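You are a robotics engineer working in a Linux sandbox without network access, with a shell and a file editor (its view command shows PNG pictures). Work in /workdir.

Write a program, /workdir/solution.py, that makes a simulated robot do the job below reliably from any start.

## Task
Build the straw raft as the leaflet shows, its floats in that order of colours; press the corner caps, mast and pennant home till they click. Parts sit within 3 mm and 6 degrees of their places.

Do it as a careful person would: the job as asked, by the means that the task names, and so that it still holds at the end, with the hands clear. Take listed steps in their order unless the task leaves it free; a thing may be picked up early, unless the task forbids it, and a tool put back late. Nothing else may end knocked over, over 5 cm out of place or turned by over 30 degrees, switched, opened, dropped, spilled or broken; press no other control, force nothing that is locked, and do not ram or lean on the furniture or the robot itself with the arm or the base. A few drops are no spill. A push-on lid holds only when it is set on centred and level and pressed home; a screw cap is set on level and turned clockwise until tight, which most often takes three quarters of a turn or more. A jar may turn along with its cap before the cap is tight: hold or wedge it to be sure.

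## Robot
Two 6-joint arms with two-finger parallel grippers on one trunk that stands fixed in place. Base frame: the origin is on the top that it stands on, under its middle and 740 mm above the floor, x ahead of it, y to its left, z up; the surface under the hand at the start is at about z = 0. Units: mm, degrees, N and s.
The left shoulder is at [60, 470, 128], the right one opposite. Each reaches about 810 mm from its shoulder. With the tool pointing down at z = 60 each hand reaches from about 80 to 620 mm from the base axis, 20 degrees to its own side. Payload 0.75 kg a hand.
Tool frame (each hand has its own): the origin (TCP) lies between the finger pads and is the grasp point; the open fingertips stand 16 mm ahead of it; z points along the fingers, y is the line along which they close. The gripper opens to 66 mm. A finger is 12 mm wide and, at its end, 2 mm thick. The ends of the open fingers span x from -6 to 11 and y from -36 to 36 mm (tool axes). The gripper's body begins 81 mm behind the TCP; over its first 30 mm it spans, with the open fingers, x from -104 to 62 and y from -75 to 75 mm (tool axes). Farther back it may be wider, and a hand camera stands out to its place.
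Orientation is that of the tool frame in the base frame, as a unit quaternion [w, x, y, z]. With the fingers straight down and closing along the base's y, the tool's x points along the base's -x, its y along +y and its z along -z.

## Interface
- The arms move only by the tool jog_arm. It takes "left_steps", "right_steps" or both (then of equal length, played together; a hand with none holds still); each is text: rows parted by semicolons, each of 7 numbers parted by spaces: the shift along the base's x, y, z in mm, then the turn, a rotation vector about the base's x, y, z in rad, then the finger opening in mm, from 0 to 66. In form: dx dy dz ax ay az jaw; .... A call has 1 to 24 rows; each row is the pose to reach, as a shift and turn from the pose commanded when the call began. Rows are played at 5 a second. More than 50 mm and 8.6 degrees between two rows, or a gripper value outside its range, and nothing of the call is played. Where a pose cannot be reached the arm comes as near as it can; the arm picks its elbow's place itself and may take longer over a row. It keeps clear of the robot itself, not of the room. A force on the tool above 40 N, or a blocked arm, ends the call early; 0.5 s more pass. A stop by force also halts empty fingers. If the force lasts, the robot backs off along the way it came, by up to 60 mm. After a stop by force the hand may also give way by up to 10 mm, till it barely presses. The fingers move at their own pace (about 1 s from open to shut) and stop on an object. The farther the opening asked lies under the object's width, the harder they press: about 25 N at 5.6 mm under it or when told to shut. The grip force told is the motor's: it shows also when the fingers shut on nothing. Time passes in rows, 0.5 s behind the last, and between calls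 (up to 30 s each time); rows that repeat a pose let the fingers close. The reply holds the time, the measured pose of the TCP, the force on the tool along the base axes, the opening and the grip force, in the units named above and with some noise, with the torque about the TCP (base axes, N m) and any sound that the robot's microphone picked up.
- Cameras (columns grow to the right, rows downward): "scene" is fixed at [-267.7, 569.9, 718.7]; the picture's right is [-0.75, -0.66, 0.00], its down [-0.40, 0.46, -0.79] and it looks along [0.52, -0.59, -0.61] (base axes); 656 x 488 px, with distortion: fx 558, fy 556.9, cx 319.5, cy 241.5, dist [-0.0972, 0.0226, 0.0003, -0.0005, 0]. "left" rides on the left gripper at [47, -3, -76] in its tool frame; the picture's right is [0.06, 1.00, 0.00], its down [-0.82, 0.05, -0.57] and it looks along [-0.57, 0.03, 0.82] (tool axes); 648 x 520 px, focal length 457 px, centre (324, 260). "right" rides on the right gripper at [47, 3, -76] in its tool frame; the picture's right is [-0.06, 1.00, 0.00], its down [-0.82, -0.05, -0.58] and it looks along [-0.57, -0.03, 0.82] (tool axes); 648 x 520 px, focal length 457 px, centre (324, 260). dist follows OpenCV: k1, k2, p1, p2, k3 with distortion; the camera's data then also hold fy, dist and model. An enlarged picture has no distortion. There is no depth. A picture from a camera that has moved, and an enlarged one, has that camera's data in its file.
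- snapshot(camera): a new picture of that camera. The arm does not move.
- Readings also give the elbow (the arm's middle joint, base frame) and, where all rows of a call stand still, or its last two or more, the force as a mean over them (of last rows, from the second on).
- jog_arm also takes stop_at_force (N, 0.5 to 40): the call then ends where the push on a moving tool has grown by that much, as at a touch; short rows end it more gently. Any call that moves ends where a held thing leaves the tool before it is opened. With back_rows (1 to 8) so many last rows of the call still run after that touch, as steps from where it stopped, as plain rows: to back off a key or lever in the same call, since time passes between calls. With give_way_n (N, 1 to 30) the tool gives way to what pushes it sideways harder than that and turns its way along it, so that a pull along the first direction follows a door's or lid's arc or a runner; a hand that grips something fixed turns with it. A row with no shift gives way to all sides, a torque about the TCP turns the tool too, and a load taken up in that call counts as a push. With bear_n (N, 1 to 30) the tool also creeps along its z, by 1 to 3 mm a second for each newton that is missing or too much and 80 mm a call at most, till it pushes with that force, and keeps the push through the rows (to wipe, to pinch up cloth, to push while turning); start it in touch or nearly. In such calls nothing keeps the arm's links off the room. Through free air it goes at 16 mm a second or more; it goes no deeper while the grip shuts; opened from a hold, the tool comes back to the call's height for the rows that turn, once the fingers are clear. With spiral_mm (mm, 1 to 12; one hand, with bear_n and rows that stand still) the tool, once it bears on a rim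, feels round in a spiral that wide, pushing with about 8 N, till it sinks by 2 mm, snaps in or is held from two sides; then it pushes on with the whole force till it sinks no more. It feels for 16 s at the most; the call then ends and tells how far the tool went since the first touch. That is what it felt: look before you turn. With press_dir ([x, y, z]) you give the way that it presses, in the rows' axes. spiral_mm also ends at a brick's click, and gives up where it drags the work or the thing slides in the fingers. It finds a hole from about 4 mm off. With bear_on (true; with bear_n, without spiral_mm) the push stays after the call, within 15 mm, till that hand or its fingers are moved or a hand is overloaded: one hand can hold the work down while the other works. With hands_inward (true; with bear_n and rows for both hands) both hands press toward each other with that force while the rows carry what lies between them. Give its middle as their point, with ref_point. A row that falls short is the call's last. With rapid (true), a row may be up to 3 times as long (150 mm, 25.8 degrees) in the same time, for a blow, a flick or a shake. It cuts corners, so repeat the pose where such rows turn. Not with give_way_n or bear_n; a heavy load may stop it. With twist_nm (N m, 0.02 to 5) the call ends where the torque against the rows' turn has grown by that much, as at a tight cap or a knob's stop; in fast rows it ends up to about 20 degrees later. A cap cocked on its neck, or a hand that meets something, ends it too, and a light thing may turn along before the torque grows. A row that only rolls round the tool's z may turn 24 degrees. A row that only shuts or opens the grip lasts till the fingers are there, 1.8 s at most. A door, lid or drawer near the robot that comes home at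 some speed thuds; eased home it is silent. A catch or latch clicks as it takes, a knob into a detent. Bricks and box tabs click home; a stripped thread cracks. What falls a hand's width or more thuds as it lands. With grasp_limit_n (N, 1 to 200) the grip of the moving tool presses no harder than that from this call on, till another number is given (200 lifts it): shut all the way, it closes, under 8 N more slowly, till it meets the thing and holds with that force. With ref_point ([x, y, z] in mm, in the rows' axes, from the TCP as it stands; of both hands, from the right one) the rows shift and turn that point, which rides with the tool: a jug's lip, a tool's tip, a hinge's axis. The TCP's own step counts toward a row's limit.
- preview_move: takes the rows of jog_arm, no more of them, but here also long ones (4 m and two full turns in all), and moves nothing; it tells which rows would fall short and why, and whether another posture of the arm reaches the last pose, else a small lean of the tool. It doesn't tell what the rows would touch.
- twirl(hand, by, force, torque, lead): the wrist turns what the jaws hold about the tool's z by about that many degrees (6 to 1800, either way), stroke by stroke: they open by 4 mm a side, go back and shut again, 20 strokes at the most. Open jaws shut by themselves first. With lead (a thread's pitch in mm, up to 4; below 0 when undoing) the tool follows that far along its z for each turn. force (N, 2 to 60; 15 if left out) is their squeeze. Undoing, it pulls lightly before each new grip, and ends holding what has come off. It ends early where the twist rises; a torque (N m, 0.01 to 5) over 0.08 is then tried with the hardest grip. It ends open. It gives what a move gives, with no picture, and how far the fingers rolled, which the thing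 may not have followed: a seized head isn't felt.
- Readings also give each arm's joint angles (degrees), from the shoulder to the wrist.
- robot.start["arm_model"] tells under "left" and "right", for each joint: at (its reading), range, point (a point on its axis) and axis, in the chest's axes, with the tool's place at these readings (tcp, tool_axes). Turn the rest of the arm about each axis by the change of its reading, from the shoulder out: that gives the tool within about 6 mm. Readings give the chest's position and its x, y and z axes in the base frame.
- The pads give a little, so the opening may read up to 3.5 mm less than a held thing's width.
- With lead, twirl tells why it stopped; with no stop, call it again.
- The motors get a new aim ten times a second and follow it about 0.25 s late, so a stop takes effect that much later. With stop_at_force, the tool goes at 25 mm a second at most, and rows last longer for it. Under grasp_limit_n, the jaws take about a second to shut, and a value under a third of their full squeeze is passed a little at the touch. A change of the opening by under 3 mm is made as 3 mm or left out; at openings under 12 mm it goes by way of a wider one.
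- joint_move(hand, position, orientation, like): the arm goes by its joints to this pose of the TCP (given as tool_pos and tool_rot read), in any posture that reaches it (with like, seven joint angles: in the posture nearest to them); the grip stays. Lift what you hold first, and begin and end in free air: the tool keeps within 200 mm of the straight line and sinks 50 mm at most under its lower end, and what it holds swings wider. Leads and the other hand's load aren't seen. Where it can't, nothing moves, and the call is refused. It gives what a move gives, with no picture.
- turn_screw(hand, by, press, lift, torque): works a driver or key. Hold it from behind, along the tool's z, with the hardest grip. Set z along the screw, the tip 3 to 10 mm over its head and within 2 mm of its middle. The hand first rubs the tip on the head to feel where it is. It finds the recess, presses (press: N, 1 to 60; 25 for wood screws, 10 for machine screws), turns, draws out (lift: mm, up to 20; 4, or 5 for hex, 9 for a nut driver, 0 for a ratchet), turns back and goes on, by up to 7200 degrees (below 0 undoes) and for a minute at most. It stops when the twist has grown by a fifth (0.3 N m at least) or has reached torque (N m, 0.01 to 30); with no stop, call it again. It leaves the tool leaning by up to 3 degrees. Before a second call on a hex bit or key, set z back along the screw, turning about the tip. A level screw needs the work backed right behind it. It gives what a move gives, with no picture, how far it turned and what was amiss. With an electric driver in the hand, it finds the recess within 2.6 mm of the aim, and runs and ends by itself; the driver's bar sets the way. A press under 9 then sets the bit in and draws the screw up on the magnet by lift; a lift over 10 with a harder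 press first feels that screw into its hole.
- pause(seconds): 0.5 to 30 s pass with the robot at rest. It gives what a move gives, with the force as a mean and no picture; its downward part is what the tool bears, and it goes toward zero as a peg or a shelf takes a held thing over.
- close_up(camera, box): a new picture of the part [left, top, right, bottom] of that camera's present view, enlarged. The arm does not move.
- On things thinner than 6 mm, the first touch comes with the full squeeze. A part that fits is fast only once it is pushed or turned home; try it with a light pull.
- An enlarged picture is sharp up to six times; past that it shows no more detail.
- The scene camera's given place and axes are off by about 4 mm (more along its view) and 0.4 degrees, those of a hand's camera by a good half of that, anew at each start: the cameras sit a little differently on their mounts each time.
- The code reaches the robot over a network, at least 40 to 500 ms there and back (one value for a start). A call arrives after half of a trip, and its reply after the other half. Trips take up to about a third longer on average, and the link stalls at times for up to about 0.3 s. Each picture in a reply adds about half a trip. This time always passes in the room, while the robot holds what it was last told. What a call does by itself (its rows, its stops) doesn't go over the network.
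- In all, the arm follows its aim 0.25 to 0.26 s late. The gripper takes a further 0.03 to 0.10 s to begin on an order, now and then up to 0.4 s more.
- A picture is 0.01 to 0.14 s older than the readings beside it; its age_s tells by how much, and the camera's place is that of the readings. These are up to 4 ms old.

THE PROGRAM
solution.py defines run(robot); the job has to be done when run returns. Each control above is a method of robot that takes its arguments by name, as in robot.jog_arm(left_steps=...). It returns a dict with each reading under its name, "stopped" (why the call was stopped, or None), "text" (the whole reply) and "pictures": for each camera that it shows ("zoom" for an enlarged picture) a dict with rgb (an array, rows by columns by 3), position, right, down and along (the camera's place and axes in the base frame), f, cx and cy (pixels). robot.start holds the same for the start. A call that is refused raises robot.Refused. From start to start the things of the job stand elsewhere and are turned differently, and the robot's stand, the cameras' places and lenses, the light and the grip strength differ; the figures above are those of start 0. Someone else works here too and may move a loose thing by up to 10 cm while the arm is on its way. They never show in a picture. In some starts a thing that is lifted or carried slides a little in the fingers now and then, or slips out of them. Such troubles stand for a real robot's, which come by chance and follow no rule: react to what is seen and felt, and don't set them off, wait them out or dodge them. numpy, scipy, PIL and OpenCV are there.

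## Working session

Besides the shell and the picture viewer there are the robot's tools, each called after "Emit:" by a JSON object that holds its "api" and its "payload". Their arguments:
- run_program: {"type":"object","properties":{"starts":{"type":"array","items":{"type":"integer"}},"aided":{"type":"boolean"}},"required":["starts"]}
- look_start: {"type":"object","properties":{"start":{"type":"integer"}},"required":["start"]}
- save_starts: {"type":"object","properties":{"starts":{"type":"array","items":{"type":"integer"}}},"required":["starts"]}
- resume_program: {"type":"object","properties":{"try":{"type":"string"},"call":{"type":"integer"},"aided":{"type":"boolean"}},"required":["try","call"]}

Start 0 reads:
t: 0.0
left_tool_pos: [333.4, 113.0, 242.8]
left_tool_rot: [-0.005, 0.003, 1.0, 0.006]
left_force: [0.0, 0.0, 0.1]
left_torque: [0.06, 0.03, 0.01]
left_gripper_width: 66.0
left_grip_force: 0.0
left_joint angles: [52.5, 19.8, 0.0, 60.1, 0.1, 101.0, 52.2]
left_elbow: [156.1, 345.0, 390.0]
right_tool_pos: [321.4, -145.1, 222.1]
right_tool_rot: [-0.005, -0.003, 1.0, -0.006]
right_force: [0.5, 0.1, 0.4]
right_torque: [0.01, -0.03, 0.02]
right_gripper_width: 66.0
right_grip_force: 0.0
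right_joint angles: [51.2, 11.9, 0.0, 75.8, 0.1, 93.3, 50.8]
right_elbow: [135.1, -376.1, 409.0]
chest position: [0.1, 0.0, 128.0]
chest axes: [[1.0, 0.0004, 0.0], [-0.0004, 1.0, 0.0], [0.0, 0.0, 1.0]]
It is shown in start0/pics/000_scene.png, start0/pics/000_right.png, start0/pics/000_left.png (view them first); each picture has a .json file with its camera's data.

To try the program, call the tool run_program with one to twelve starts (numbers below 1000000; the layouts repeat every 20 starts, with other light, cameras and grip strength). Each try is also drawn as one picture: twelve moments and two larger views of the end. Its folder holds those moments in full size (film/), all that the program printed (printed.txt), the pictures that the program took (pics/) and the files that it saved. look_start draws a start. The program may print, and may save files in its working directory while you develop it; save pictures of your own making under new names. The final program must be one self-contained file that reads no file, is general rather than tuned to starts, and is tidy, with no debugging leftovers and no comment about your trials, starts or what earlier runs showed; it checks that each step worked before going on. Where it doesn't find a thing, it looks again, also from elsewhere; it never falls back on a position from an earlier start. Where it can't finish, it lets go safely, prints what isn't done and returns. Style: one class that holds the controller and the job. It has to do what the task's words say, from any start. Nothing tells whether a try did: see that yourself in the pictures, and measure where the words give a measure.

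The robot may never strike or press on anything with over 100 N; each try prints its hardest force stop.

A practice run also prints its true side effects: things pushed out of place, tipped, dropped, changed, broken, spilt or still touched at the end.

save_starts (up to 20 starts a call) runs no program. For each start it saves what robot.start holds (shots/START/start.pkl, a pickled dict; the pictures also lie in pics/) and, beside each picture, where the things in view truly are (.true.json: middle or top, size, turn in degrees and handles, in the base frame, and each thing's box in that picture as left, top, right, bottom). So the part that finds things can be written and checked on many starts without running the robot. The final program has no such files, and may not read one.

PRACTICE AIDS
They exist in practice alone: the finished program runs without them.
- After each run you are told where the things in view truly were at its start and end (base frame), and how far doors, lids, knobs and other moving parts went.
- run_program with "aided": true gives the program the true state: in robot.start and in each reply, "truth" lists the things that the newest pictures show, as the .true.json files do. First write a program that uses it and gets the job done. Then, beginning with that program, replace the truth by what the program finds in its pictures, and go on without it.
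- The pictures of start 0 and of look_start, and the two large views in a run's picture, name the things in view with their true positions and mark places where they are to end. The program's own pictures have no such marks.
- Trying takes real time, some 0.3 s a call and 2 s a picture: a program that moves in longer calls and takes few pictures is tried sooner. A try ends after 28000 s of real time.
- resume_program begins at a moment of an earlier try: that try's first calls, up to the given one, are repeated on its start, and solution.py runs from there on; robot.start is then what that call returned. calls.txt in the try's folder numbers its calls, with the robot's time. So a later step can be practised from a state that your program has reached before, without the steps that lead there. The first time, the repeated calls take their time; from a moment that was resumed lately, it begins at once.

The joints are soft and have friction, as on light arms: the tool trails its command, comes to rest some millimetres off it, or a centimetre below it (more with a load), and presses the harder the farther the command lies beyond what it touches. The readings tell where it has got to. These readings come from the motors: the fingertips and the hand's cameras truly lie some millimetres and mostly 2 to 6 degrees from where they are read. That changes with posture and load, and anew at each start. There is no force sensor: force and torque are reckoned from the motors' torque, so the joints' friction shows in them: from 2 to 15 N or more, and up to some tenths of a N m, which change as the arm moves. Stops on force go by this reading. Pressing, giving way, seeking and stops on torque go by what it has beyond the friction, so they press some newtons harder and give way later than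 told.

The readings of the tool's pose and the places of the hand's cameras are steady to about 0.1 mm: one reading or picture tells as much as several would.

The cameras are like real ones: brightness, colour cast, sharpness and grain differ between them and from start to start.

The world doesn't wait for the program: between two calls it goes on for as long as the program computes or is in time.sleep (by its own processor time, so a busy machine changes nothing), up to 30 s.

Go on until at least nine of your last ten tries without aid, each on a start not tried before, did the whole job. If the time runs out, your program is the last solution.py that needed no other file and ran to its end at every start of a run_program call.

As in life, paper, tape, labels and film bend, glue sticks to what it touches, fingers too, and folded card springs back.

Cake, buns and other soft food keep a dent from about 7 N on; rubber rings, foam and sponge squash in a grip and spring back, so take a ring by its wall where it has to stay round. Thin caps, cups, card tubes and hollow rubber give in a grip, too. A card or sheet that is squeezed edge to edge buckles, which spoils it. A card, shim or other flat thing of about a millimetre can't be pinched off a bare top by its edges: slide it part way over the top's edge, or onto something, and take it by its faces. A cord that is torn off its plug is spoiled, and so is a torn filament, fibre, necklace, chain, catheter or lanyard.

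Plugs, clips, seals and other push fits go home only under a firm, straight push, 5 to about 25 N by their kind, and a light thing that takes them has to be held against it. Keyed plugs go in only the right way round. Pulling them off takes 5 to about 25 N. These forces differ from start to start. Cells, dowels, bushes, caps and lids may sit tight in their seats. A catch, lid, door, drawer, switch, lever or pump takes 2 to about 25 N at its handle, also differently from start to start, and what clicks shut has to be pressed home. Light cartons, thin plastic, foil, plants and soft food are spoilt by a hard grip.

```bash
cd /workdir; ls -laR . | head -50; cat start0/pics/*.json; nproc; free -g; python3 -V
```

```text
.:
total 16
drwxr-xr-x  4 agent agent 4096 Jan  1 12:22 .
drwxr-xr-x 22 root  root  4096 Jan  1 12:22 ..
drwxr-xr-x  2 agent agent 4096 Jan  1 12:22 pics
drwxr-xr-x  3 agent agent 4096 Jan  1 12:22 start0

./pics:
total 8
drwxr-xr-x 2 agent agent 4096 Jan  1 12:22 .
drwxr-xr-x 4 agent agent 4096 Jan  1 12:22 ..

./start0:
total 12
drwxr-xr-x 3 agent agent 4096 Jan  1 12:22 .
drwxr-xr-x 4 agent agent 4096 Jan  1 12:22 ..
drwxr-xr-x 2 agent agent 4096 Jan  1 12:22 pics

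./start0/pics:
total 1232
drwxr-xr-x 2 agent agent   4096 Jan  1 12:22 .
drwxr-xr-x 3 agent agent   4096 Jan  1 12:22 ..
-rw-r--r-- 1 agent agent    193 Jan  1  1970 000_left.json
-rw-r--r-- 1 agent agent 391358 Jan  1  1970 000_left.png
-rw-r--r-- 1 agent agent    198 Jan  1  1970 000_right.json
-rw-r--r-- 1 agent agent 426990 Jan  1  1970 000_right.png
-rw-r--r-- 1 agent agent    274 Jan  1  1970 000_scene.json
-rw-r--r-- 1 agent agent 416058 Jan  1  1970 000_scene.png
{"position": [286.8, 109.9, 319.4], "right": [-0.0548, 0.9984, 0.013], "down": [0.8226, 0.0378, 0.5674], "along": [0.566, 0.0418, -0.8234], "f": 456.7, "cx": 324.0, "cy": 260.0, "age_s": 0.031}{"position": [275.7, -141.6, 298.4], "right": [0.0546, 0.9984, -0.0113], "down": [0.8222, -0.0385, 0.5679], "along": [0.5665, -0.0403, -0.8231], "f": 456.7, "cx": 324.0, "cy": 260.0, "age_s": 0.024}{"position": [-267.7, 569.9, 718.7], "right": [-0.7496, -0.6619, 0.0], "down": [-0.4039, 0.4573, -0.7923], "along": [0.5244, -0.5939, -0.6101], "f": 558.0, "cx": 319.5, "cy": 241.5, "fy": 556.9, "dist": [-0.0972, 0.0226, 0.0003, -0.0005, 0], "model": "radial", "age_s": 0.1}2
               total        used        free      shared  buff/cache   available
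Mem:               3           0           3           0           0           3
Swap:              0           0           0
Python 3.13.15
```

View /workdir/start0/pics/000_scene.png

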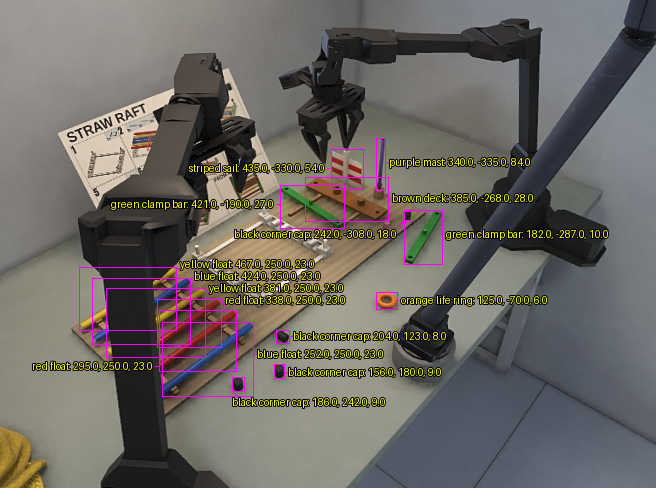

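View /workdir/start0/pics/000_right.png

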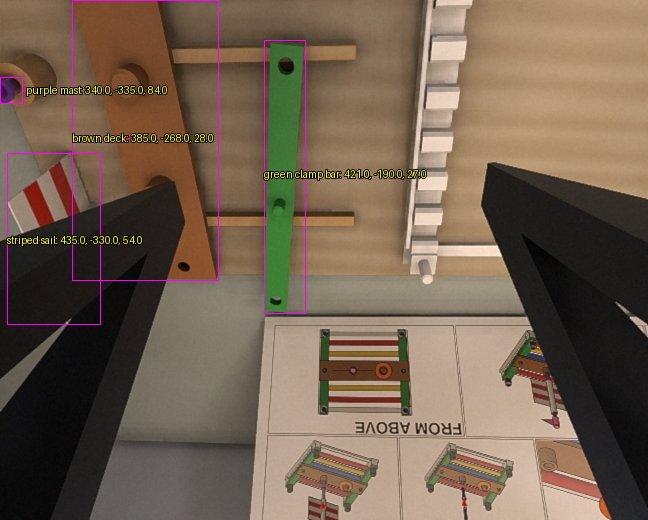

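View /workdir/start0/pics/000_left.png

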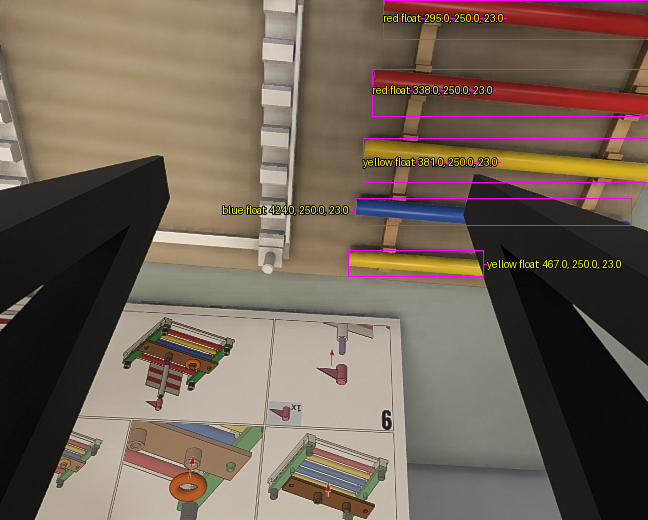

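Emit:
{"api": "save_starts", "payload": {"starts": [0,1,2,3,4,5,6,7,8,9,10,11,12,13,14,15,16,17,18,19]}}

```text
shots/0: start.pkl, pics/000_scene.true.json, pics/000_right.true.json, pics/000_left.true.json
shots/1: start.pkl, pics/000_scene.true.json, pics/000_right.true.json, pics/000_left.true.json
shots/2: start.pkl, pics/000_scene.true.json, pics/000_right.true.json, pics/000_left.true.json
shots/3: start.pkl, pics/000_scene.true.json, pics/000_right.true.json, pics/000_left.true.json
shots/4: start.pkl, pics/000_scene.true.json, pics/000_right.true.json, pics/000_left.true.json
shots/5: start.pkl, pics/000_scene.true.json, pics/000_right.true.json, pics/000_left.true.json
shots/6: start.pkl, pics/000_scene.true.json, pics/000_right.true.json, pics/000_left.true.json
shots/7: start.pkl, pics/000_scene.true.json, pics/000_right.true.json, pics/000_left.true.json
shots/8: start.pkl, pics/000_scene.true.json, pics/000_right.true.json, pics/000_left.true.json
shots/9: start.pkl, pics/000_scene.true.json, pics/000_right.true.json, pics/000_left.true.json
shots/10: start.pkl, pics/000_scene.true.json, pics/000_right.true.json, pics/000_left.true.json
shots/11: start.pkl, pics/000_scene.true.json, pics/000_right.true.json, pics/000_left.true.json
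shots/12: start.pkl, pics/000_scene.true.json, pics/000_right.true.json, pics/000_left.true.json
shots/13: start.pkl, pics/000_scene.true.json, pics/000_right.true.json, pics/000_left.true.json
shots/14: start.pkl, pics/000_scene.true.json, pics/000_right.true.json, pics/000_left.true.json
shots/15: start.pkl, pics/000_scene.true.json, pics/000_right.true.json, pics/000_left.true.json
shots/16: start.pkl, pics/000_scene.true.json, pics/000_right.true.json, pics/000_left.true.json
shots/17: start.pkl, pics/000_scene.true.json, pics/000_right.true.json, pics/000_left.true.json
shots/18: start.pkl, pics/000_scene.true.json, pics/000_right.true.json, pics/000_left.true.json
shots/19: start.pkl, pics/000_scene.true.json, pics/000_right.true.json, pics/000_left.true.json
```

Emit:
{"api": "look_start", "payload": {"start": 1}}

```text
t: 0.0
left_tool_pos: [339.5, 93.6, 220.7]
left_tool_rot: [-0.005, 0.003, 1.0, 0.007]
left_force: [-0.1, 0.2, 0.5]
left_torque: [0.03, 0.05, -0.02]
left_gripper_width: 66.0
left_grip_force: 0.1
left_joint angles: [53.4, 23.7, 0.0, 58.3, 0.0, 99.0, 53.1]
left_elbow: [165.2, 329.2, 379.0]
right_tool_pos: [364.6, -202.0, 222.4]
right_tool_rot: [-0.005, -0.003, 1.0, -0.005]
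right_force: [0.1, -0.7, -0.5]
right_torque: [0.0, -0.01, -0.01]
right_gripper_width: 66.0
right_grip_force: 0.1
right_joint angles: [41.3, 9.6, 0.0, 78.8, 0.0, 92.4, 41.0]
right_elbow: [142.1, -398.0, 414.0]
chest position: [-0.0, 0.1, 127.8]
chest axes: [[1.0, 0.0, 0.0], [0.0, 1.0, 0.0], [0.0, 0.0, 1.0]]
pictures: runs/002_start1/pics/000_scene.png, runs/002_start1/pics/000_right.png, runs/002_start1/pics/000_left.png
```

```bash
cd /workdir; ls -R shots/0 runs; cat shots/0/pics/000_scene.true.json; echo; python3 -c "
import pickle
d=pickle.load(open('shots/0/start.pkl','rb'))
for k,v in d.items():
    if k=='pictures':
        for c,p in v.items(): print(c,{a:(b if a!='rgb' else b.shape) for a,b in p.items()})
    else: print(k,v)
"; python3 -c "import cv2,scipy,numpy,PIL; print(cv2.__version__,scipy.__version__,numpy.__version__,PIL.__version__)"; pip list 2>/dev/null
```

```text
runs:
002_start1

runs/002_start1:
pics

runs/002_start1/pics:
000_left.json
000_left.png
000_right.json
000_right.png
000_scene.json
000_scene.png

shots/0:
pics
start.pkl

shots/0/pics:
000_left.json
000_left.png
000_left.true.json
000_right.json
000_right.png
000_right.true.json
000_scene.json
000_scene.png
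000_scene.true.json
{"time_s": 0.0, "things": [{"name": "red float", "centre": [295.0, 250.0, 23.0], "size": [200.0, 12.0, 12.0], "yaw": -90.0, "tilt": 0, "foot_top_z": [17.0, 29.0], "box": [159, 310, 236, 371]}, {"name": "yellow float", "centre": [381.0, 250.0, 23.0], "size": [200.0, 12.0, 12.0], "yaw": -90.0, "tilt": 0, "foot_top_z": [17.0, 29.0], "box": [106, 288, 205, 357]}, {"name": "blue float", "centre": [252.0, 250.0, 23.0], "size": [200.0, 12.0, 12.0], "yaw": -90.0, "tilt": 0, "foot_top_z": [17.0, 29.0], "box": [162, 322, 253, 396]}, {"name": "blue float", "centre": [424.0, 250.0, 23.0], "size": [200.0, 12.0, 12.0], "yaw": -90.0, "tilt": 0, "foot_top_z": [17.0, 29.0], "box": [92, 278, 190, 344]}, {"name": "yellow float", "centre": [467.0, 250.0, 23.0], "size": [200.0, 12.0, 12.0], "yaw": -90.0, "tilt": 0, "foot_top_z": [17.0, 29.0], "box": [79, 267, 176, 330]}, {"name": "red float", "centre": [338.0, 250.0, 23.0], "size": [200.0, 12.0, 12.0], "yaw": -90.0, "tilt": 0, "foot_top_z": [17.0, 29.0], "box": [157, 299, 221, 347]}, {"name": "green clamp bar", "centre": [182.0, -287.0, 10.0], "size": [18.0, 196.0, 20.0], "yaw": -166.0, "tilt": 0, "foot_top_z": [0.0, 20.0], "box": [404, 210, 442, 264]}, {"name": "green clamp bar", "centre": [421.0, -190.0, 27.0], "size": [18.0, 196.0, 20.0], "yaw": -97.0, "tilt": 0, "foot_top_z": [17.0, 37.0], "box": [280, 185, 344, 228]}, {"name": "brown deck", "centre": [385.0, -268.0, 28.0], "size": [206.0, 46.0, 22.0], "yaw": 0.0, "tilt": 0, "foot_top_z": [17.0, 39.0], "box": [305, 177, 388, 221]}, {"name": "orange life ring", "centre": [125.0, -70.0, 6.0], "size": [39.0, 39.0, 11.0], "yaw": -23.0, "tilt": 0, "foot_top_z": [0.0, 11.0], "box": [376, 292, 397, 309]}, {"name": "striped sail", "centre": [435.0, -330.0, 54.0], "size": [92.0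, 14.0, 90.0], "yaw": 0.0, "tilt": 0, "foot_top_z": [9.0, 99.0], "box": [331, 149, 363, 189]}, {"name": "black corner cap", "centre": [186.0, 242.0, 9.0], "size": [16.0, 16.0, 17.0], "yaw": 176.0, "tilt": 0, "foot_top_z": [0.0, 17.0], "box": [232, 377, 244, 391]}, {"name": "black corner cap", "centre": [204.0, 123.0, 8.0], "size": [16.0, 16.0, 17.0], "yaw": -88.0, "tilt": 90, "foot_top_z": [-3.0, 19.0], "box": [276, 330, 289, 343]}, {"name": "black corner cap", "centre": [242.0, -308.0, 18.0], "size": [16.0, 16.0, 17.0], "yaw": -47.0, "tilt": 0, "foot_top_z": [9.0, 26.0], "box": [403, 211, 411, 220]}, {"name": "black corner cap", "centre": [156.0, 180.0, 9.0], "size": [16.0, 16.0, 17.0], "yaw": 8.0, "tilt": 0, "foot_top_z": [0.0, 17.0], "box": [274, 364, 284, 378]}, {"name": "purple mast", "centre": [340.0, -335.0, 84.0], "size": [13.0, 13.0, 150.0], "yaw": -90.0, "tilt": 0, "foot_top_z": [9.0, 159.0], "box": [376, 138, 385, 190]}]}
stopped None
text t: 0.0
left_tool_pos: [333.4, 113.0, 242.8]
left_tool_rot: [-0.005, 0.003, 1.0, 0.006]
left_force: [0.0, 0.0, 0.1]
left_torque: [0.06, 0.03, 0.01]
left_gripper_width: 66.0
left_grip_force: 0.0
left_joint angles: [52.5, 19.8, 0.0, 60.1, 0.1, 101.0, 52.2]
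left_elbow: [156.1, 345.0, 390.0]
right_tool_pos: [321.4, -145.1, 222.1]
right_tool_rot: [-0.005, -0.003, 1.0, -0.006]
right_force: [0.5, 0.1, 0.4]
right_torque: [0.01, -0.03, 0.02]
right_gripper_width: 66.0
right_grip_force: 0.0
right_joint angles: [51.2, 11.9, 0.0, 75.8, 0.1, 93.3, 50.8]
right_elbow: [135.1, -376.1, 409.0]
chest position: [0.1, 0.0, 128.0]
chest axes: [[1.0, 0.0004, 0.0], [-0.0004, 1.0, 0.0], [0.0, 0.0, 1.0]]
t 0.0
left_tool_pos [333.4, 113.0, 242.8]
left_tool_rot [-0.005, 0.003, 1.0, 0.006]
left_force [0.0, 0.0, 0.1]
left_torque [0.06, 0.03, 0.01]
left_gripper_width 66.0
left_grip_force 0.0
left_joint angles [52.5, 19.8, 0.0, 60.1, 0.1, 101.0, 52.2]
left_elbow [156.1, 345.0, 390.0]
right_tool_pos [321.4, -145.1, 222.1]
right_tool_rot [-0.005, -0.003, 1.0, -0.006]
right_force [0.5, 0.1, 0.4]
right_torque [0.01, -0.03, 0.02]
right_gripper_width 66.0
right_grip_force 0.0
right_joint angles [51.2, 11.9, 0.0, 75.8, 0.1, 93.3, 50.8]
right_elbow [135.1, -376.1, 409.0]
chest position [0.1, 0.0, 128.0]
chest axes [[1.0, 0.0004, 0.0], [-0.0004, 1.0, 0.0], [0.0, 0.0, 1.0]]
scene {'position': array([-267.7,  569.9,  718.7]), 'right': array([-0.7496, -0.6619,  0.    ]), 'down': array([-0.4039,  0.4573, -0.7923]), 'along': array([ 0.5244, -0.5939, -0.6101]), 'f': 558.0, 'cx': 319.5, 'cy': 241.5, 'fy': 556.9, 'dist': array([-0.0972,  0.0226,  0.0003, -0.0005,  0.    ]), 'model': 'radial', 'age_s': 0.1, 'rgb': (488, 656, 3)}
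right {'position': array([ 275.7, -141.6,  298.4]), 'right': array([ 0.0546,  0.9984, -0.0113]), 'down': array([ 0.8222, -0.0385,  0.5679]), 'along': array([ 0.5665, -0.0403, -0.8231]), 'f': 456.7, 'cx': 324.0, 'cy': 260.0, 'age_s': 0.024, 'rgb': (520, 648, 3)}
left {'position': array([286.8, 109.9, 319.4]), 'right': array([-0.0548,  0.9984,  0.013 ]), 'down': array([0.8226, 0.0378, 0.5674]), 'along': array([ 0.566 ,  0.0418, -0.8234]), 'f': 456.7, 'cx': 324.0, 'cy': 260.0, 'age_s': 0.031, 'rgb': (520, 648, 3)}
arm_model {'left': {'at': [52.52, 19.82, 0.0, 60.09, 0.12, 101.02, 52.19], 'range': [[-175.0, 175.0], [-104.0, 70.0], [0.0, 0.0], [2.0, 178.0], [-175.0, 175.0], [-105.0, 126.0], [-175.0, 175.0]], 'point': [[60.0, 470.0, -48.0], [60.0, 470.0, 0.0], [60.0, 470.0, 0.0], [156.0, 344.8, 262.1], [275.8, 188.6, 297.1], [335.7, 110.4, 314.7], [334.5, 111.6, 209.9]], 'axis': [[0.0, 0.0, -1.0], [0.7936, 0.6085, 0.0], [0.0, 0.0, 0.0], [0.7936, 0.6085, 0.0], [-0.599, 0.7813, -0.1753], [0.7938, 0.6082, -0.0021], [0.0115, -0.0116, 0.9999]], 'slides': [False, False, False, False, False, False, False], 'tcp': [333.5, 112.7, 114.9], 'tool_axes': [[-0.9999, 0.0053, 0.0108], [0.0054, 0.9999, 0.0115], [-0.0107, 0.0116, -0.9999]]}, 'right': {'at': [51.17, 11.89, 0.0, 75.76, 0.06, 93.26, 50.84], 'range': [[-175.0, 175.0], [-104.0, 70.0], [0.0, 0.0], [2.0, 178.0], [-175.0, 175.0], [-105.0, 126.0], [-175.0, 175.0]], 'point': [[60.0, -470.0, -48.0], [60.0, -470.0, 0.0], [60.0, -470.0, 0.0], [135.3, -376.4, 281.3], [260.6, -220.8, 289.5], [323.3, -142.9, 293.6], [322.1, -144.2, 188.9]], 'axis': [[0.0, 0.0, 1.0], [-0.779, 0.627, 0.0], [0.0, 0.0, 0.0], [-0.779, 0.627, 0.0], [0.6265, 0.7783, 0.041], [-0.779, 0.627, 0.001], [-0.0108, -0.0118, -0.9999]], 'slides': [False, False, False, False, False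, False, False], 'tcp': [321.2, -145.3, 93.9], 'tool_axes': [[-0.9999, -0.0049, 0.0101], [-0.005, 0.9999, -0.0117], [-0.01, -0.0118, -0.9999]]}}
4.12.0 1.16.1 2.3.5 12.3.0
```

View /workdir/runs/002_start1/pics/000_scene.png

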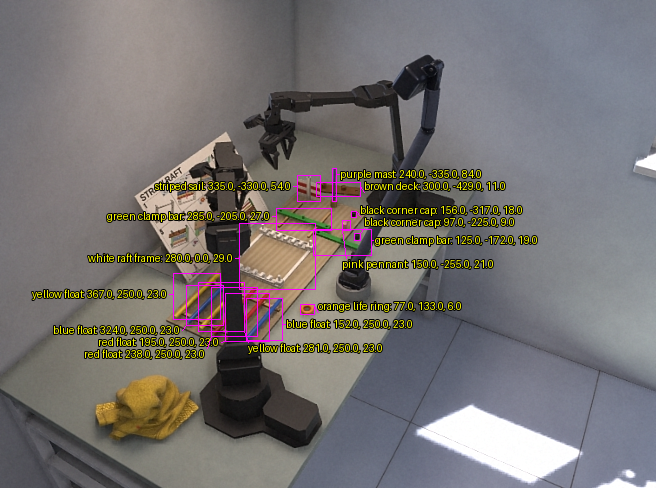

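```bash
cd /workdir; mkdir -p dev; cat > dev/mont.py <<'E'
import pickle,numpy as np,cv2,json
for part in range(4):
    ims=[]
    for s in range(part*5,part*5+5):
        d=pickle.load(open(f'shots/{s}/start.pkl','rb'))
        row=[]
        for c in ('scene','left','right'):
            im=d['pictures'][c]['rgb'][:,:,::-1].copy()
            if c!='scene': im=im[::-1,::-1].copy()
            im=cv2.resize(im,(520,400),interpolation=cv2.INTER_AREA)
            cv2.putText(im,f'{s} {c}',(5,20),0,0.7,(0,255,255),2)
            row.append(im)
        ims.append(np.hstack(row))
    cv2.imwrite(f'dev/m{part}.png',np.vstack(ims))
for s in range(20):
    th={}
    L=[]
    for c in ('scene','left','right'):
        for t in json.load(open(f'shots/{s}/pics/000_{c}.true.json'))['things']:
            k=(t['name'],tuple(t['centre']))
            th[k]=t
    d=pickle.load(open(f'shots/{s}/start.pkl','rb'))
    print('==',s,d['pictures']['scene']['position'],d['pictures']['scene']['f'],d['left_tool_pos'],d['right_tool_pos'],d['chest position'])
    for k in sorted(th):
        t=th[k]; print('  ',t['name'],t['centre'],t['size'],t['yaw'],t['tilt'],t['foot_top_z'],{a:b for a,b in t.items() if a not in('name','centre','size','yaw','tilt','foot_top_z','box')} or '')
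E
python3 dev/mont.py > dev/layouts.txt; head -150 dev/layouts.txt
```

```text
== 0 [-267.7  569.9  718.7] 558.0 [333.4, 113.0, 242.8] [321.4, -145.1, 222.1] [0.1, 0.0, 128.0]
   black corner cap [156.0, 180.0, 9.0] [16.0, 16.0, 17.0] 8.0 0 [0.0, 17.0] 
   black corner cap [186.0, 242.0, 9.0] [16.0, 16.0, 17.0] 176.0 0 [0.0, 17.0] 
   black corner cap [204.0, 123.0, 8.0] [16.0, 16.0, 17.0] -88.0 90 [-3.0, 19.0] 
   black corner cap [242.0, -308.0, 18.0] [16.0, 16.0, 17.0] -47.0 0 [9.0, 26.0] 
   blue float [252.0, 250.0, 23.0] [200.0, 12.0, 12.0] -90.0 0 [17.0, 29.0] 
   blue float [424.0, 250.0, 23.0] [200.0, 12.0, 12.0] -90.0 0 [17.0, 29.0] 
   brown deck [385.0, -268.0, 28.0] [206.0, 46.0, 22.0] 0.0 0 [17.0, 39.0] 
   green clamp bar [182.0, -287.0, 10.0] [18.0, 196.0, 20.0] -166.0 0 [0.0, 20.0] 
   green clamp bar [421.0, -190.0, 27.0] [18.0, 196.0, 20.0] -97.0 0 [17.0, 37.0] 
   orange life ring [125.0, -70.0, 6.0] [39.0, 39.0, 11.0] -23.0 0 [0.0, 11.0] 
   purple mast [340.0, -335.0, 84.0] [13.0, 13.0, 150.0] -90.0 0 [9.0, 159.0] 
   red float [295.0, 250.0, 23.0] [200.0, 12.0, 12.0] -90.0 0 [17.0, 29.0] 
   red float [338.0, 250.0, 23.0] [200.0, 12.0, 12.0] -90.0 0 [17.0, 29.0] 
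   striped sail [435.0, -330.0, 54.0] [92.0, 14.0, 90.0] 0.0 0 [9.0, 99.0] 
   yellow float [381.0, 250.0, 23.0] [200.0, 12.0, 12.0] -90.0 0 [17.0, 29.0] 
   yellow float [467.0, 250.0, 23.0] [200.0, 12.0, 12.0] -90.0 0 [17.0, 29.0] 
== 1 [-524.3 1159.6 1223.7] 606.8 [339.5, 93.6, 220.7] [364.6, -202.0, 222.4] [-0.0, 0.1, 127.8]
   black corner cap [97.0, -225.0, 9.0] [16.0, 16.0, 17.0] 32.0 0 [0.0, 17.0] 
   black corner cap [156.0, -317.0, 18.0] [16.0, 16.0, 17.0] -167.0 0 [9.0, 26.0] 
   blue float [152.0, 250.0, 23.0] [200.0, 12.0, 12.0] -90.0 0 [17.0, 29.0] 
   blue float [324.0, 250.0, 23.0] [200.0, 12.0, 12.0] -90.0 0 [17.0, 29.0] 
   brown deck [300.0, -429.0, 11.0] [206.0, 46.0, 22.0] 19.0 0 [0.0, 22.0] 
   green clamp bar [125.0, -172.0, 19.0] [18.0, 196.0, 20.0] -92.0 0 [9.0, 29.0] 
   green clamp bar [285.0, -205.0, 27.0] [18.0, 196.0, 20.0] -90.0 0 [17.0, 37.0] 
   orange life ring [77.0, 133.0, 6.0] [39.0, 39.0, 11.0] 166.0 0 [0.0, 11.0] 
   pink pennant [150.0, -255.0, 21.0] [43.0, 14.0, 24.0] -90.0 0 [9.0, 33.0] 
   purple mast [240.0, -335.0, 84.0] [13.0, 13.0, 150.0] -90.0 0 [9.0, 159.0] 
   red float [195.0, 250.0, 23.0] [200.0, 12.0, 12.0] -90.0 0 [17.0, 29.0] 
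   red float [238.0, 250.0, 23.0] [200.0, 12.0, 12.0] -90.0 0 [17.0, 29.0] 
   striped sail [335.0, -330.0, 54.0] [92.0, 14.0, 90.0] 0.0 0 [9.0, 99.0] 
   white raft frame [280.0, 0.0, 29.0] [208.0, 194.0, 40.0] -90.0 0 [9.0, 49.0] 
   yellow float [281.0, 250.0, 23.0] [200.0, 12.0, 12.0] -90.0 0 [17.0, 29.0] 
   yellow float [367.0, 250.0, 23.0] [200.0, 12.0, 12.0] -90.0 0 [17.0, 29.0] 
== 2 [-39.5 662.8 815.6] 473.4 [297.8, 190.9, 262.1] [328.2, -128.4, 221.5] [0.0, -0.1, 128.2]
   black corner cap [190.0, -148.0, 9.0] [16.0, 16.0, 17.0] -33.0 0 [0.0, 17.0] 
   black corner cap [194.0, 352.0, 9.0] [16.0, 16.0, 17.0] -159.0 180 [0.0, 17.0] 
   black corner cap [195.0, 44.0, 8.0] [16.0, 16.0, 17.0] 83.0 87 [-3.0, 19.0] 
   black corner cap [242.0, -231.0, 18.0] [16.0, 16.0, 17.0] 65.0 0 [9.0, 26.0] 
   blue float [252.0, 350.0, 23.0] [200.0, 12.0, 12.0] -90.0 0 [17.0, 29.0] 
   blue float [424.0, 350.0, 23.0] [200.0, 12.0, 12.0] -90.0 0 [17.0, 29.0] 
   brown deck [385.0, -168.0, 28.0] [206.0, 46.0, 22.0] 0.0 0 [17.0, 39.0] 
   green clamp bar [385.0, -105.0, 27.0] [18.0, 196.0, 20.0] -90.0 0 [17.0, 37.0] 
   green clamp bar [385.0, -55.0, 27.0] [18.0, 196.0, 20.0] -90.0 0 [17.0, 37.0] 
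   orange life ring [372.0, -328.0, 6.0] [39.0, 39.0, 11.0] 179.0 0 [0.0, 11.0] 
   purple mast [340.0, -235.0, 84.0] [13.0, 13.0, 150.0] -90.0 0 [9.0, 159.0] 
   red float [295.0, 350.0, 23.0] [200.0, 12.0, 12.0] -90.0 0 [17.0, 29.0] 
   red float [338.0, 350.0, 23.0] [200.0, 12.0, 12.0] -90.0 0 [17.0, 29.0] 
   striped sail [435.0, -230.0, 54.0] [92.0, 14.0, 90.0] 0.0 0 [9.0, 99.0] 
   yellow float [381.0, 350.0, 23.0] [200.0, 12.0, 12.0] -90.0 0 [17.0, 29.0] 
   yellow float [467.0, 350.0, 23.0] [200.0, 12.0, 12.0] -90.0 0 [17.0, 29.0] 
== 3 [-271.3 -526.2  711.7] 536.1 [342.4, 82.5, 220.6] [359.2, -211.9, 222.3] [-0.0, -0.0, 128.0]
   black corner cap [158.0, -108.0, 9.0] [16.0, 16.0, 17.0] 6.0 0 [0.0, 17.0] 
   black corner cap [184.0, -32.0, 9.0] [16.0, 16.0, 17.0] 111.0 0 [0.0, 17.0] 
   black corner cap [248.0, -110.0, 18.0] [16.0, 16.0, 17.0] 54.0 0 [9.0, 26.0] 
   black corner cap [256.0, -314.0, 18.0] [16.0, 16.0, 17.0] 177.0 0 [9.0, 26.0] 
   blue float [252.0, 250.0, 23.0] [200.0, 12.0, 12.0] -90.0 0 [17.0, 29.0] 
   blue float [424.0, 250.0, 23.0] [200.0, 12.0, 12.0] -90.0 0 [17.0, 29.0] 
   brown deck [385.0, -268.0, 28.0] [206.0, 46.0, 22.0] 0.0 0 [17.0, 39.0] 
   green clamp bar [197.0, -240.0, 10.0] [18.0, 196.0, 20.0] -4.0 0 [0.0, 20.0] 
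   green clamp bar [311.0, -412.0, 10.0] [18.0, 196.0, 20.0] -98.0 0 [0.0, 20.0] 
   orange life ring [550.0, -319.0, 6.0] [39.0, 39.0, 11.0] -25.0 0 [0.0, 11.0] 
   purple mast [340.0, -335.0, 84.0] [13.0, 13.0, 150.0] -90.0 0 [9.0, 159.0] 
   red float [295.0, 250.0, 23.0] [200.0, 12.0, 12.0] -90.0 0 [17.0, 29.0] 
   red float [338.0, 250.0, 23.0] [200.0, 12.0, 12.0] -90.0 0 [17.0, 29.0] 
   striped sail [435.0, -330.0, 54.0] [92.0, 14.0, 90.0] 0.0 0 [9.0, 99.0] 
   yellow float [381.0, 250.0, 23.0] [200.0, 12.0, 12.0] -90.0 0 [17.0, 29.0] 
   yellow float [467.0, 250.0, 23.0] [200.0, 12.0, 12.0] -90.0 0 [17.0, 29.0] 
== 4 [  35.5 -617.5  972. ] 503.9 [335.0, 110.0, 264.2] [301.1, -184.0, 278.8] [-0.1, -0.1, 127.9]
   black corner cap [155.0, 166.0, 9.0] [16.0, 16.0, 17.0] -10.0 0 [0.0, 17.0] 
   black corner cap [190.0, 12.0, 9.0] [16.0, 16.0, 17.0] 87.0 0 [0.0, 17.0] 
   black corner cap [425.0, -216.0, 18.0] [16.0, 16.0, 17.0] 27.0 0 [9.0, 26.0] 
   blue float [252.0, 250.0, 23.0] [200.0, 12.0, 12.0] -90.0 0 [17.0, 29.0] 
   blue float [424.0, 250.0, 23.0] [200.0, 12.0, 12.0] -90.0 0 [17.0, 29.0] 
   brown deck [385.0, -268.0, 28.0] [206.0, 46.0, 22.0] 0.0 0 [17.0, 39.0] 
   green clamp bar [364.0, -418.0, 10.0] [18.0, 196.0, 20.0] -73.0 0 [0.0, 20.0] 
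   green clamp bar [385.0, -155.0, 27.0] [18.0, 196.0, 20.0] -90.0 0 [17.0, 37.0] 
   orange life ring [39.0, -154.0, 6.0] [39.0, 39.0, 11.0] 60.0 0 [0.0, 11.0] 
   purple mast [340.0, -335.0, 84.0] [13.0, 13.0, 150.0] -90.0 0 [9.0, 159.0] 
   red float [295.0, 250.0, 23.0] [200.0, 12.0, 12.0] -90.0 0 [17.0, 29.0] 
   red float [338.0, 250.0, 23.0] [200.0, 12.0, 12.0] -90.0 0 [17.0, 29.0] 
   striped sail [435.0, -330.0, 54.0] [92.0, 14.0, 90.0] 0.0 0 [9.0, 99.0] 
   white raft frame [380.0, 0.0, 29.0] [208.0, 194.0, 40.0] -90.0 0 [9.0, 49.0] 
   yellow float [381.0, 250.0, 23.0] [200.0, 12.0, 12.0] -90.0 0 [17.0, 29.0] 
   yellow float [467.0, 250.0, 23.0] [200.0, 12.0, 12.0] -90.0 0 [17.0, 29.0] 
== 5 [-398.4  621.3  645.8] 606.8 [321.0, 145.2, 221.4] [326.0, -133.5, 221.8] [0.0, -0.1, 127.9]
   black corner cap [78.0, -56.0, 9.0] [16.0, 16.0, 17.0] -175.0 0 [0.0, 17.0] 
   black corner cap [104.0, 208.0, 9.0] [16.0, 16.0, 17.0] -105.0 0 [0.0, 17.0] 
   black corner cap [110.0, -60.0, 9.0] [16.0, 16.0, 17.0] -33.0 0 [0.0, 17.0] 
   black corner cap [428.0, -267.0, 9.0] [16.0, 16.0, 17.0] 21.0 180 [0.0, 17.0] 
   blue float [152.0, 250.0, 23.0] [200.0, 12.0, 12.0] -90.0 0 [17.0, 29.0] 
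   blue float [324.0, 250.0, 23.0] [200.0, 12.0, 12.0] -90.0 0 [17.0, 29.0] 
   brown deck [315.0, -400.0, 11.0] [206.0, 46.0, 22.0] 173.0 0 [0.0, 22.0] 
   green clamp bar [285.0, -205.0, 27.0] [18.0, 196.0, 20.0] -90.0 0 [17.0, 37.0] 
   green clamp bar [411.0, -65.0, 10.0] [18.0, 196.0, 20.0] 1.0 0 [0.0, 20.0] 
   orange life ring [65.0, -165.0, 6.0] [39.0, 39.0, 11.0] 172.0 0 [0.0, 11.0] 
   purple mast [240.0, -335.0, 84.0] [13.0, 13.0, 150.0] -90.0 0 [9.0, 159.0] 
   red float [195.0, 250.0, 23.0] [200.0, 12.0, 12.0] -90.0 0 [17.0, 29.0] 
   red float [238.0, 250.0, 23.0] [200.0, 12.0, 12.0] -90.0 0 [17.0, 29.0] 
   striped sail [335.0, -330.0, 54.0] [92.0, 14.0, 90.0] 0.0 0 [9.0, 99.0] 
   yellow float [281.0, 250.0, 23.0] [200.0, 12.0, 12.0] -90.0 0 [17.0, 29.0] 
   yellow float [367.0, 250.0, 23.0] [200.0, 12.0, 12.0] -90.0 0 [17.0, 29.0] 
== 6 [-359.   567.1  667.9] 606.8 [321.0, 145.8, 221.5] [314.6, -158.8, 222.2] [0.1, 0.0, 128.1]
   black corner cap [49.0, -187.0, 9.0] [16.0, 16.0, 17.0] 135.0 0 [0.0, 17.0] 
   black corner cap [110.0, 136.0, 8.0] [16.0, 16.0, 17.0] 92.0 90 [-3.0, 19.0] 
   black corner cap [155.0, -117.0, 18.0] [16.0, 16.0, 17.0] 30.0 0 [9.0, 26.0] 
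   black corner cap [412.0, 92.0, 9.0] [16.0, 16.0, 17.0] -84.0 0 [0.0, 17.0] 
   blue float [152.0, 250.0, 23.0] [200.0, 12.0, 12.0] -90.0 0 [17.0, 29.0] 
   blue float [324.0, 250.0, 23.0] [200.0, 12.0, 12.0] -90.0 0 [17.0, 29.0] 
   brown deck [285.0, -268.0, 28.0] [206.0, 46.0, 22.0] 0.0 0 [17.0, 39.0] 
   green clamp bar [285.0, -205.0, 27.0] [18.0, 196.0, 20.0] -90.0 0 [17.0, 37.0] 
   green clamp bar [285.0, -155.0, 27.0] [18.0, 196.0, 20.0] -90.0 0 [17.0, 37.0] 
   orange life ring [440.0, -275.0, 6.0] [39.0, 39.0, 11.0] 70.0 0 [0.0, 11.0] 
   purple mast [240.0, -335.0, 84.0] [13.0, 13.0, 150.0] -90.0 0 [9.0, 159.0] 
   red float [195.0, 250.0, 23.0] [200.0, 12.0, 12.0] -90.0 0 [17.0, 29.0] 
   red float [238.0, 250.0, 23.0] [200.0, 12.0, 12.0] -90.0 0 [17.0, 29.0] 
   striped sail [335.0, -330.0, 54.0] [92.0, 14.0, 90.0] 0.0 0 [9.0, 99.0] 
   yellow float [281.0, 250.0, 23.0] [200.0, 12.0, 12.0] -90.0 0 [17.0, 29.0] 
   yellow float [367.0, 250.0, 23.0] [200.0, 12.0, 12.0] -90.0 0 [17.0, 29.0] 
== 7 [113.9 854.3 495.5] 577.3 [318.8, 151.1, 222.0] [320.0, -147.5, 221.4] [0.1, -0.2, 128.1]
   black corner cap [182.0, 194.0, 9.0] [16.0, 16.0, 17.0] -123.0 0 [0.0, 17.0] 
   black corner cap [196.0, -31.0, 9.0] [16.0, 16.0, 17.0] -118.0 0 [0.0, 17.0] 
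   black corner cap [254.0, -158.0, 18.0] [16.0, 16.0, 17.0] 86.0 0 [9.0, 26.0] 
   black corner cap [349.0, 129.0, 18.0] [16.0, 16.0, 17.0] -176.0 0 [9.0, 26.0] 
   blue float [252.0, 250.0, 23.0] [200.0, 12.0, 12.0] -90.0 0 [17.0, 29.0] 
   blue float [424.0, 250.0, 23.0] [200.0, 12.0, 12.0] -90.0 0 [17.0, 29.0] 
   brown deck [385.0, -268.0, 28.0] [206.0, 46.0, 22.0] 0.0 0 [17.0, 39.0] 
   green clamp bar [385.0, -205.0, 27.0] [18.0, 196.0, 20.0] -90.0 0 [17.0, 37.0] 
   green clamp bar [385.0, -155.0, 27.0] [18.0, 196.0, 20.0] -90.0 0 [17.0, 37.0] 
   orange life ring [124.0, -36.0, 6.0] [39.0, 39.0, 11.0] -42.0 0 [0.0, 11.0] 
   purple mast [340.0, -335.0, 84.0] [13.0, 13.0, 150.0] -90.0 0 [9.0, 159.0] 
   red float [295.0, 250.0, 23.0] [200.0, 12.0, 12.0] -90.0 0 [17.0, 29.0] 
   red float [338.0, 250.0, 23.0] [200.0, 12.0, 12.0] -90.0 0 [17.0, 29.0] 
   striped sail [435.0, -330.0, 54.0] [92.0, 14.0, 90.0] 0.0 0 [9.0, 99.0] 
   yellow float [381.0, 250.0, 23.0] [200.0, 12.0, 12.0] -90.0 0 [17.0, 29.0] 
   yellow float [467.0, 250.0, 23.0] [200.0, 12.0, 12.0] -90.0 0 [17.0, 29.0] 
== 8 [   2.  -283.6 1061.1] 542.4 [357.6, 215.0, 222.1] [328.2, -129.3, 254.2] [0.0, -0.2, 128.0]
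   black corner cap [200.0, 193.0, 9.0] [16.0, 16.0, 17.0] -24.0 0 [0.0, 17.0] 
   black corner cap [211.0, -306.0, 9.0] [16.0, 16.0, 17.0] -147.0 0 [0.0, 17.0] 
   black corner cap [512.0, 147.0, 9.0] [16.0, 16.0, 17.0] 54.0 0 [0.0, 17.0] 
   black corner cap [518.0, -2.0, 9.0] [16.0, 16.0, 17.0] -2.0 0 [0.0, 17.0] 
   blue float [252.0, 250.0, 23.0] [200.0, 12.0, 12.0] -90.0 0 [17.0, 29.0] 
   blue float [424.0, 250.0, 23.0] [200.0, 12.0, 12.0] -90.0 0 [17.0, 29.0] 
   brown deck [386.0, -417.0, 11.0] [206.0, 46.0, 22.0] -8.0 0 [0.0, 22.0] 
   green clamp bar [385.0, -155.0, 27.0] [18.0, 196.0, 20.0] -90.0 0 [17.0, 37.0] 
   green clamp bar [521.0, -268.0, 20.0] [18.0, 196.0, 20.0] 96.0 6 [0.0, 39.0] 
   orange life ring [151.0, -46.0, 6.0] [39.0, 39.0, 11.0] 63.0 0 [0.0, 11.0] 
   purple mast [340.0, -335.0, 84.0] [13.0, 13.0, 150.0] -90.0 0 [9.0, 159.0] 
   red float [295.0, 250.0, 23.0] [200.0, 12.0, 12.0] -90.0 0 [17.0, 29.0] 
   red float [338.0, 250.0, 23.0] [200.0, 12.0, 12.0] -90.0 0 [17.0, 29.0] 
```

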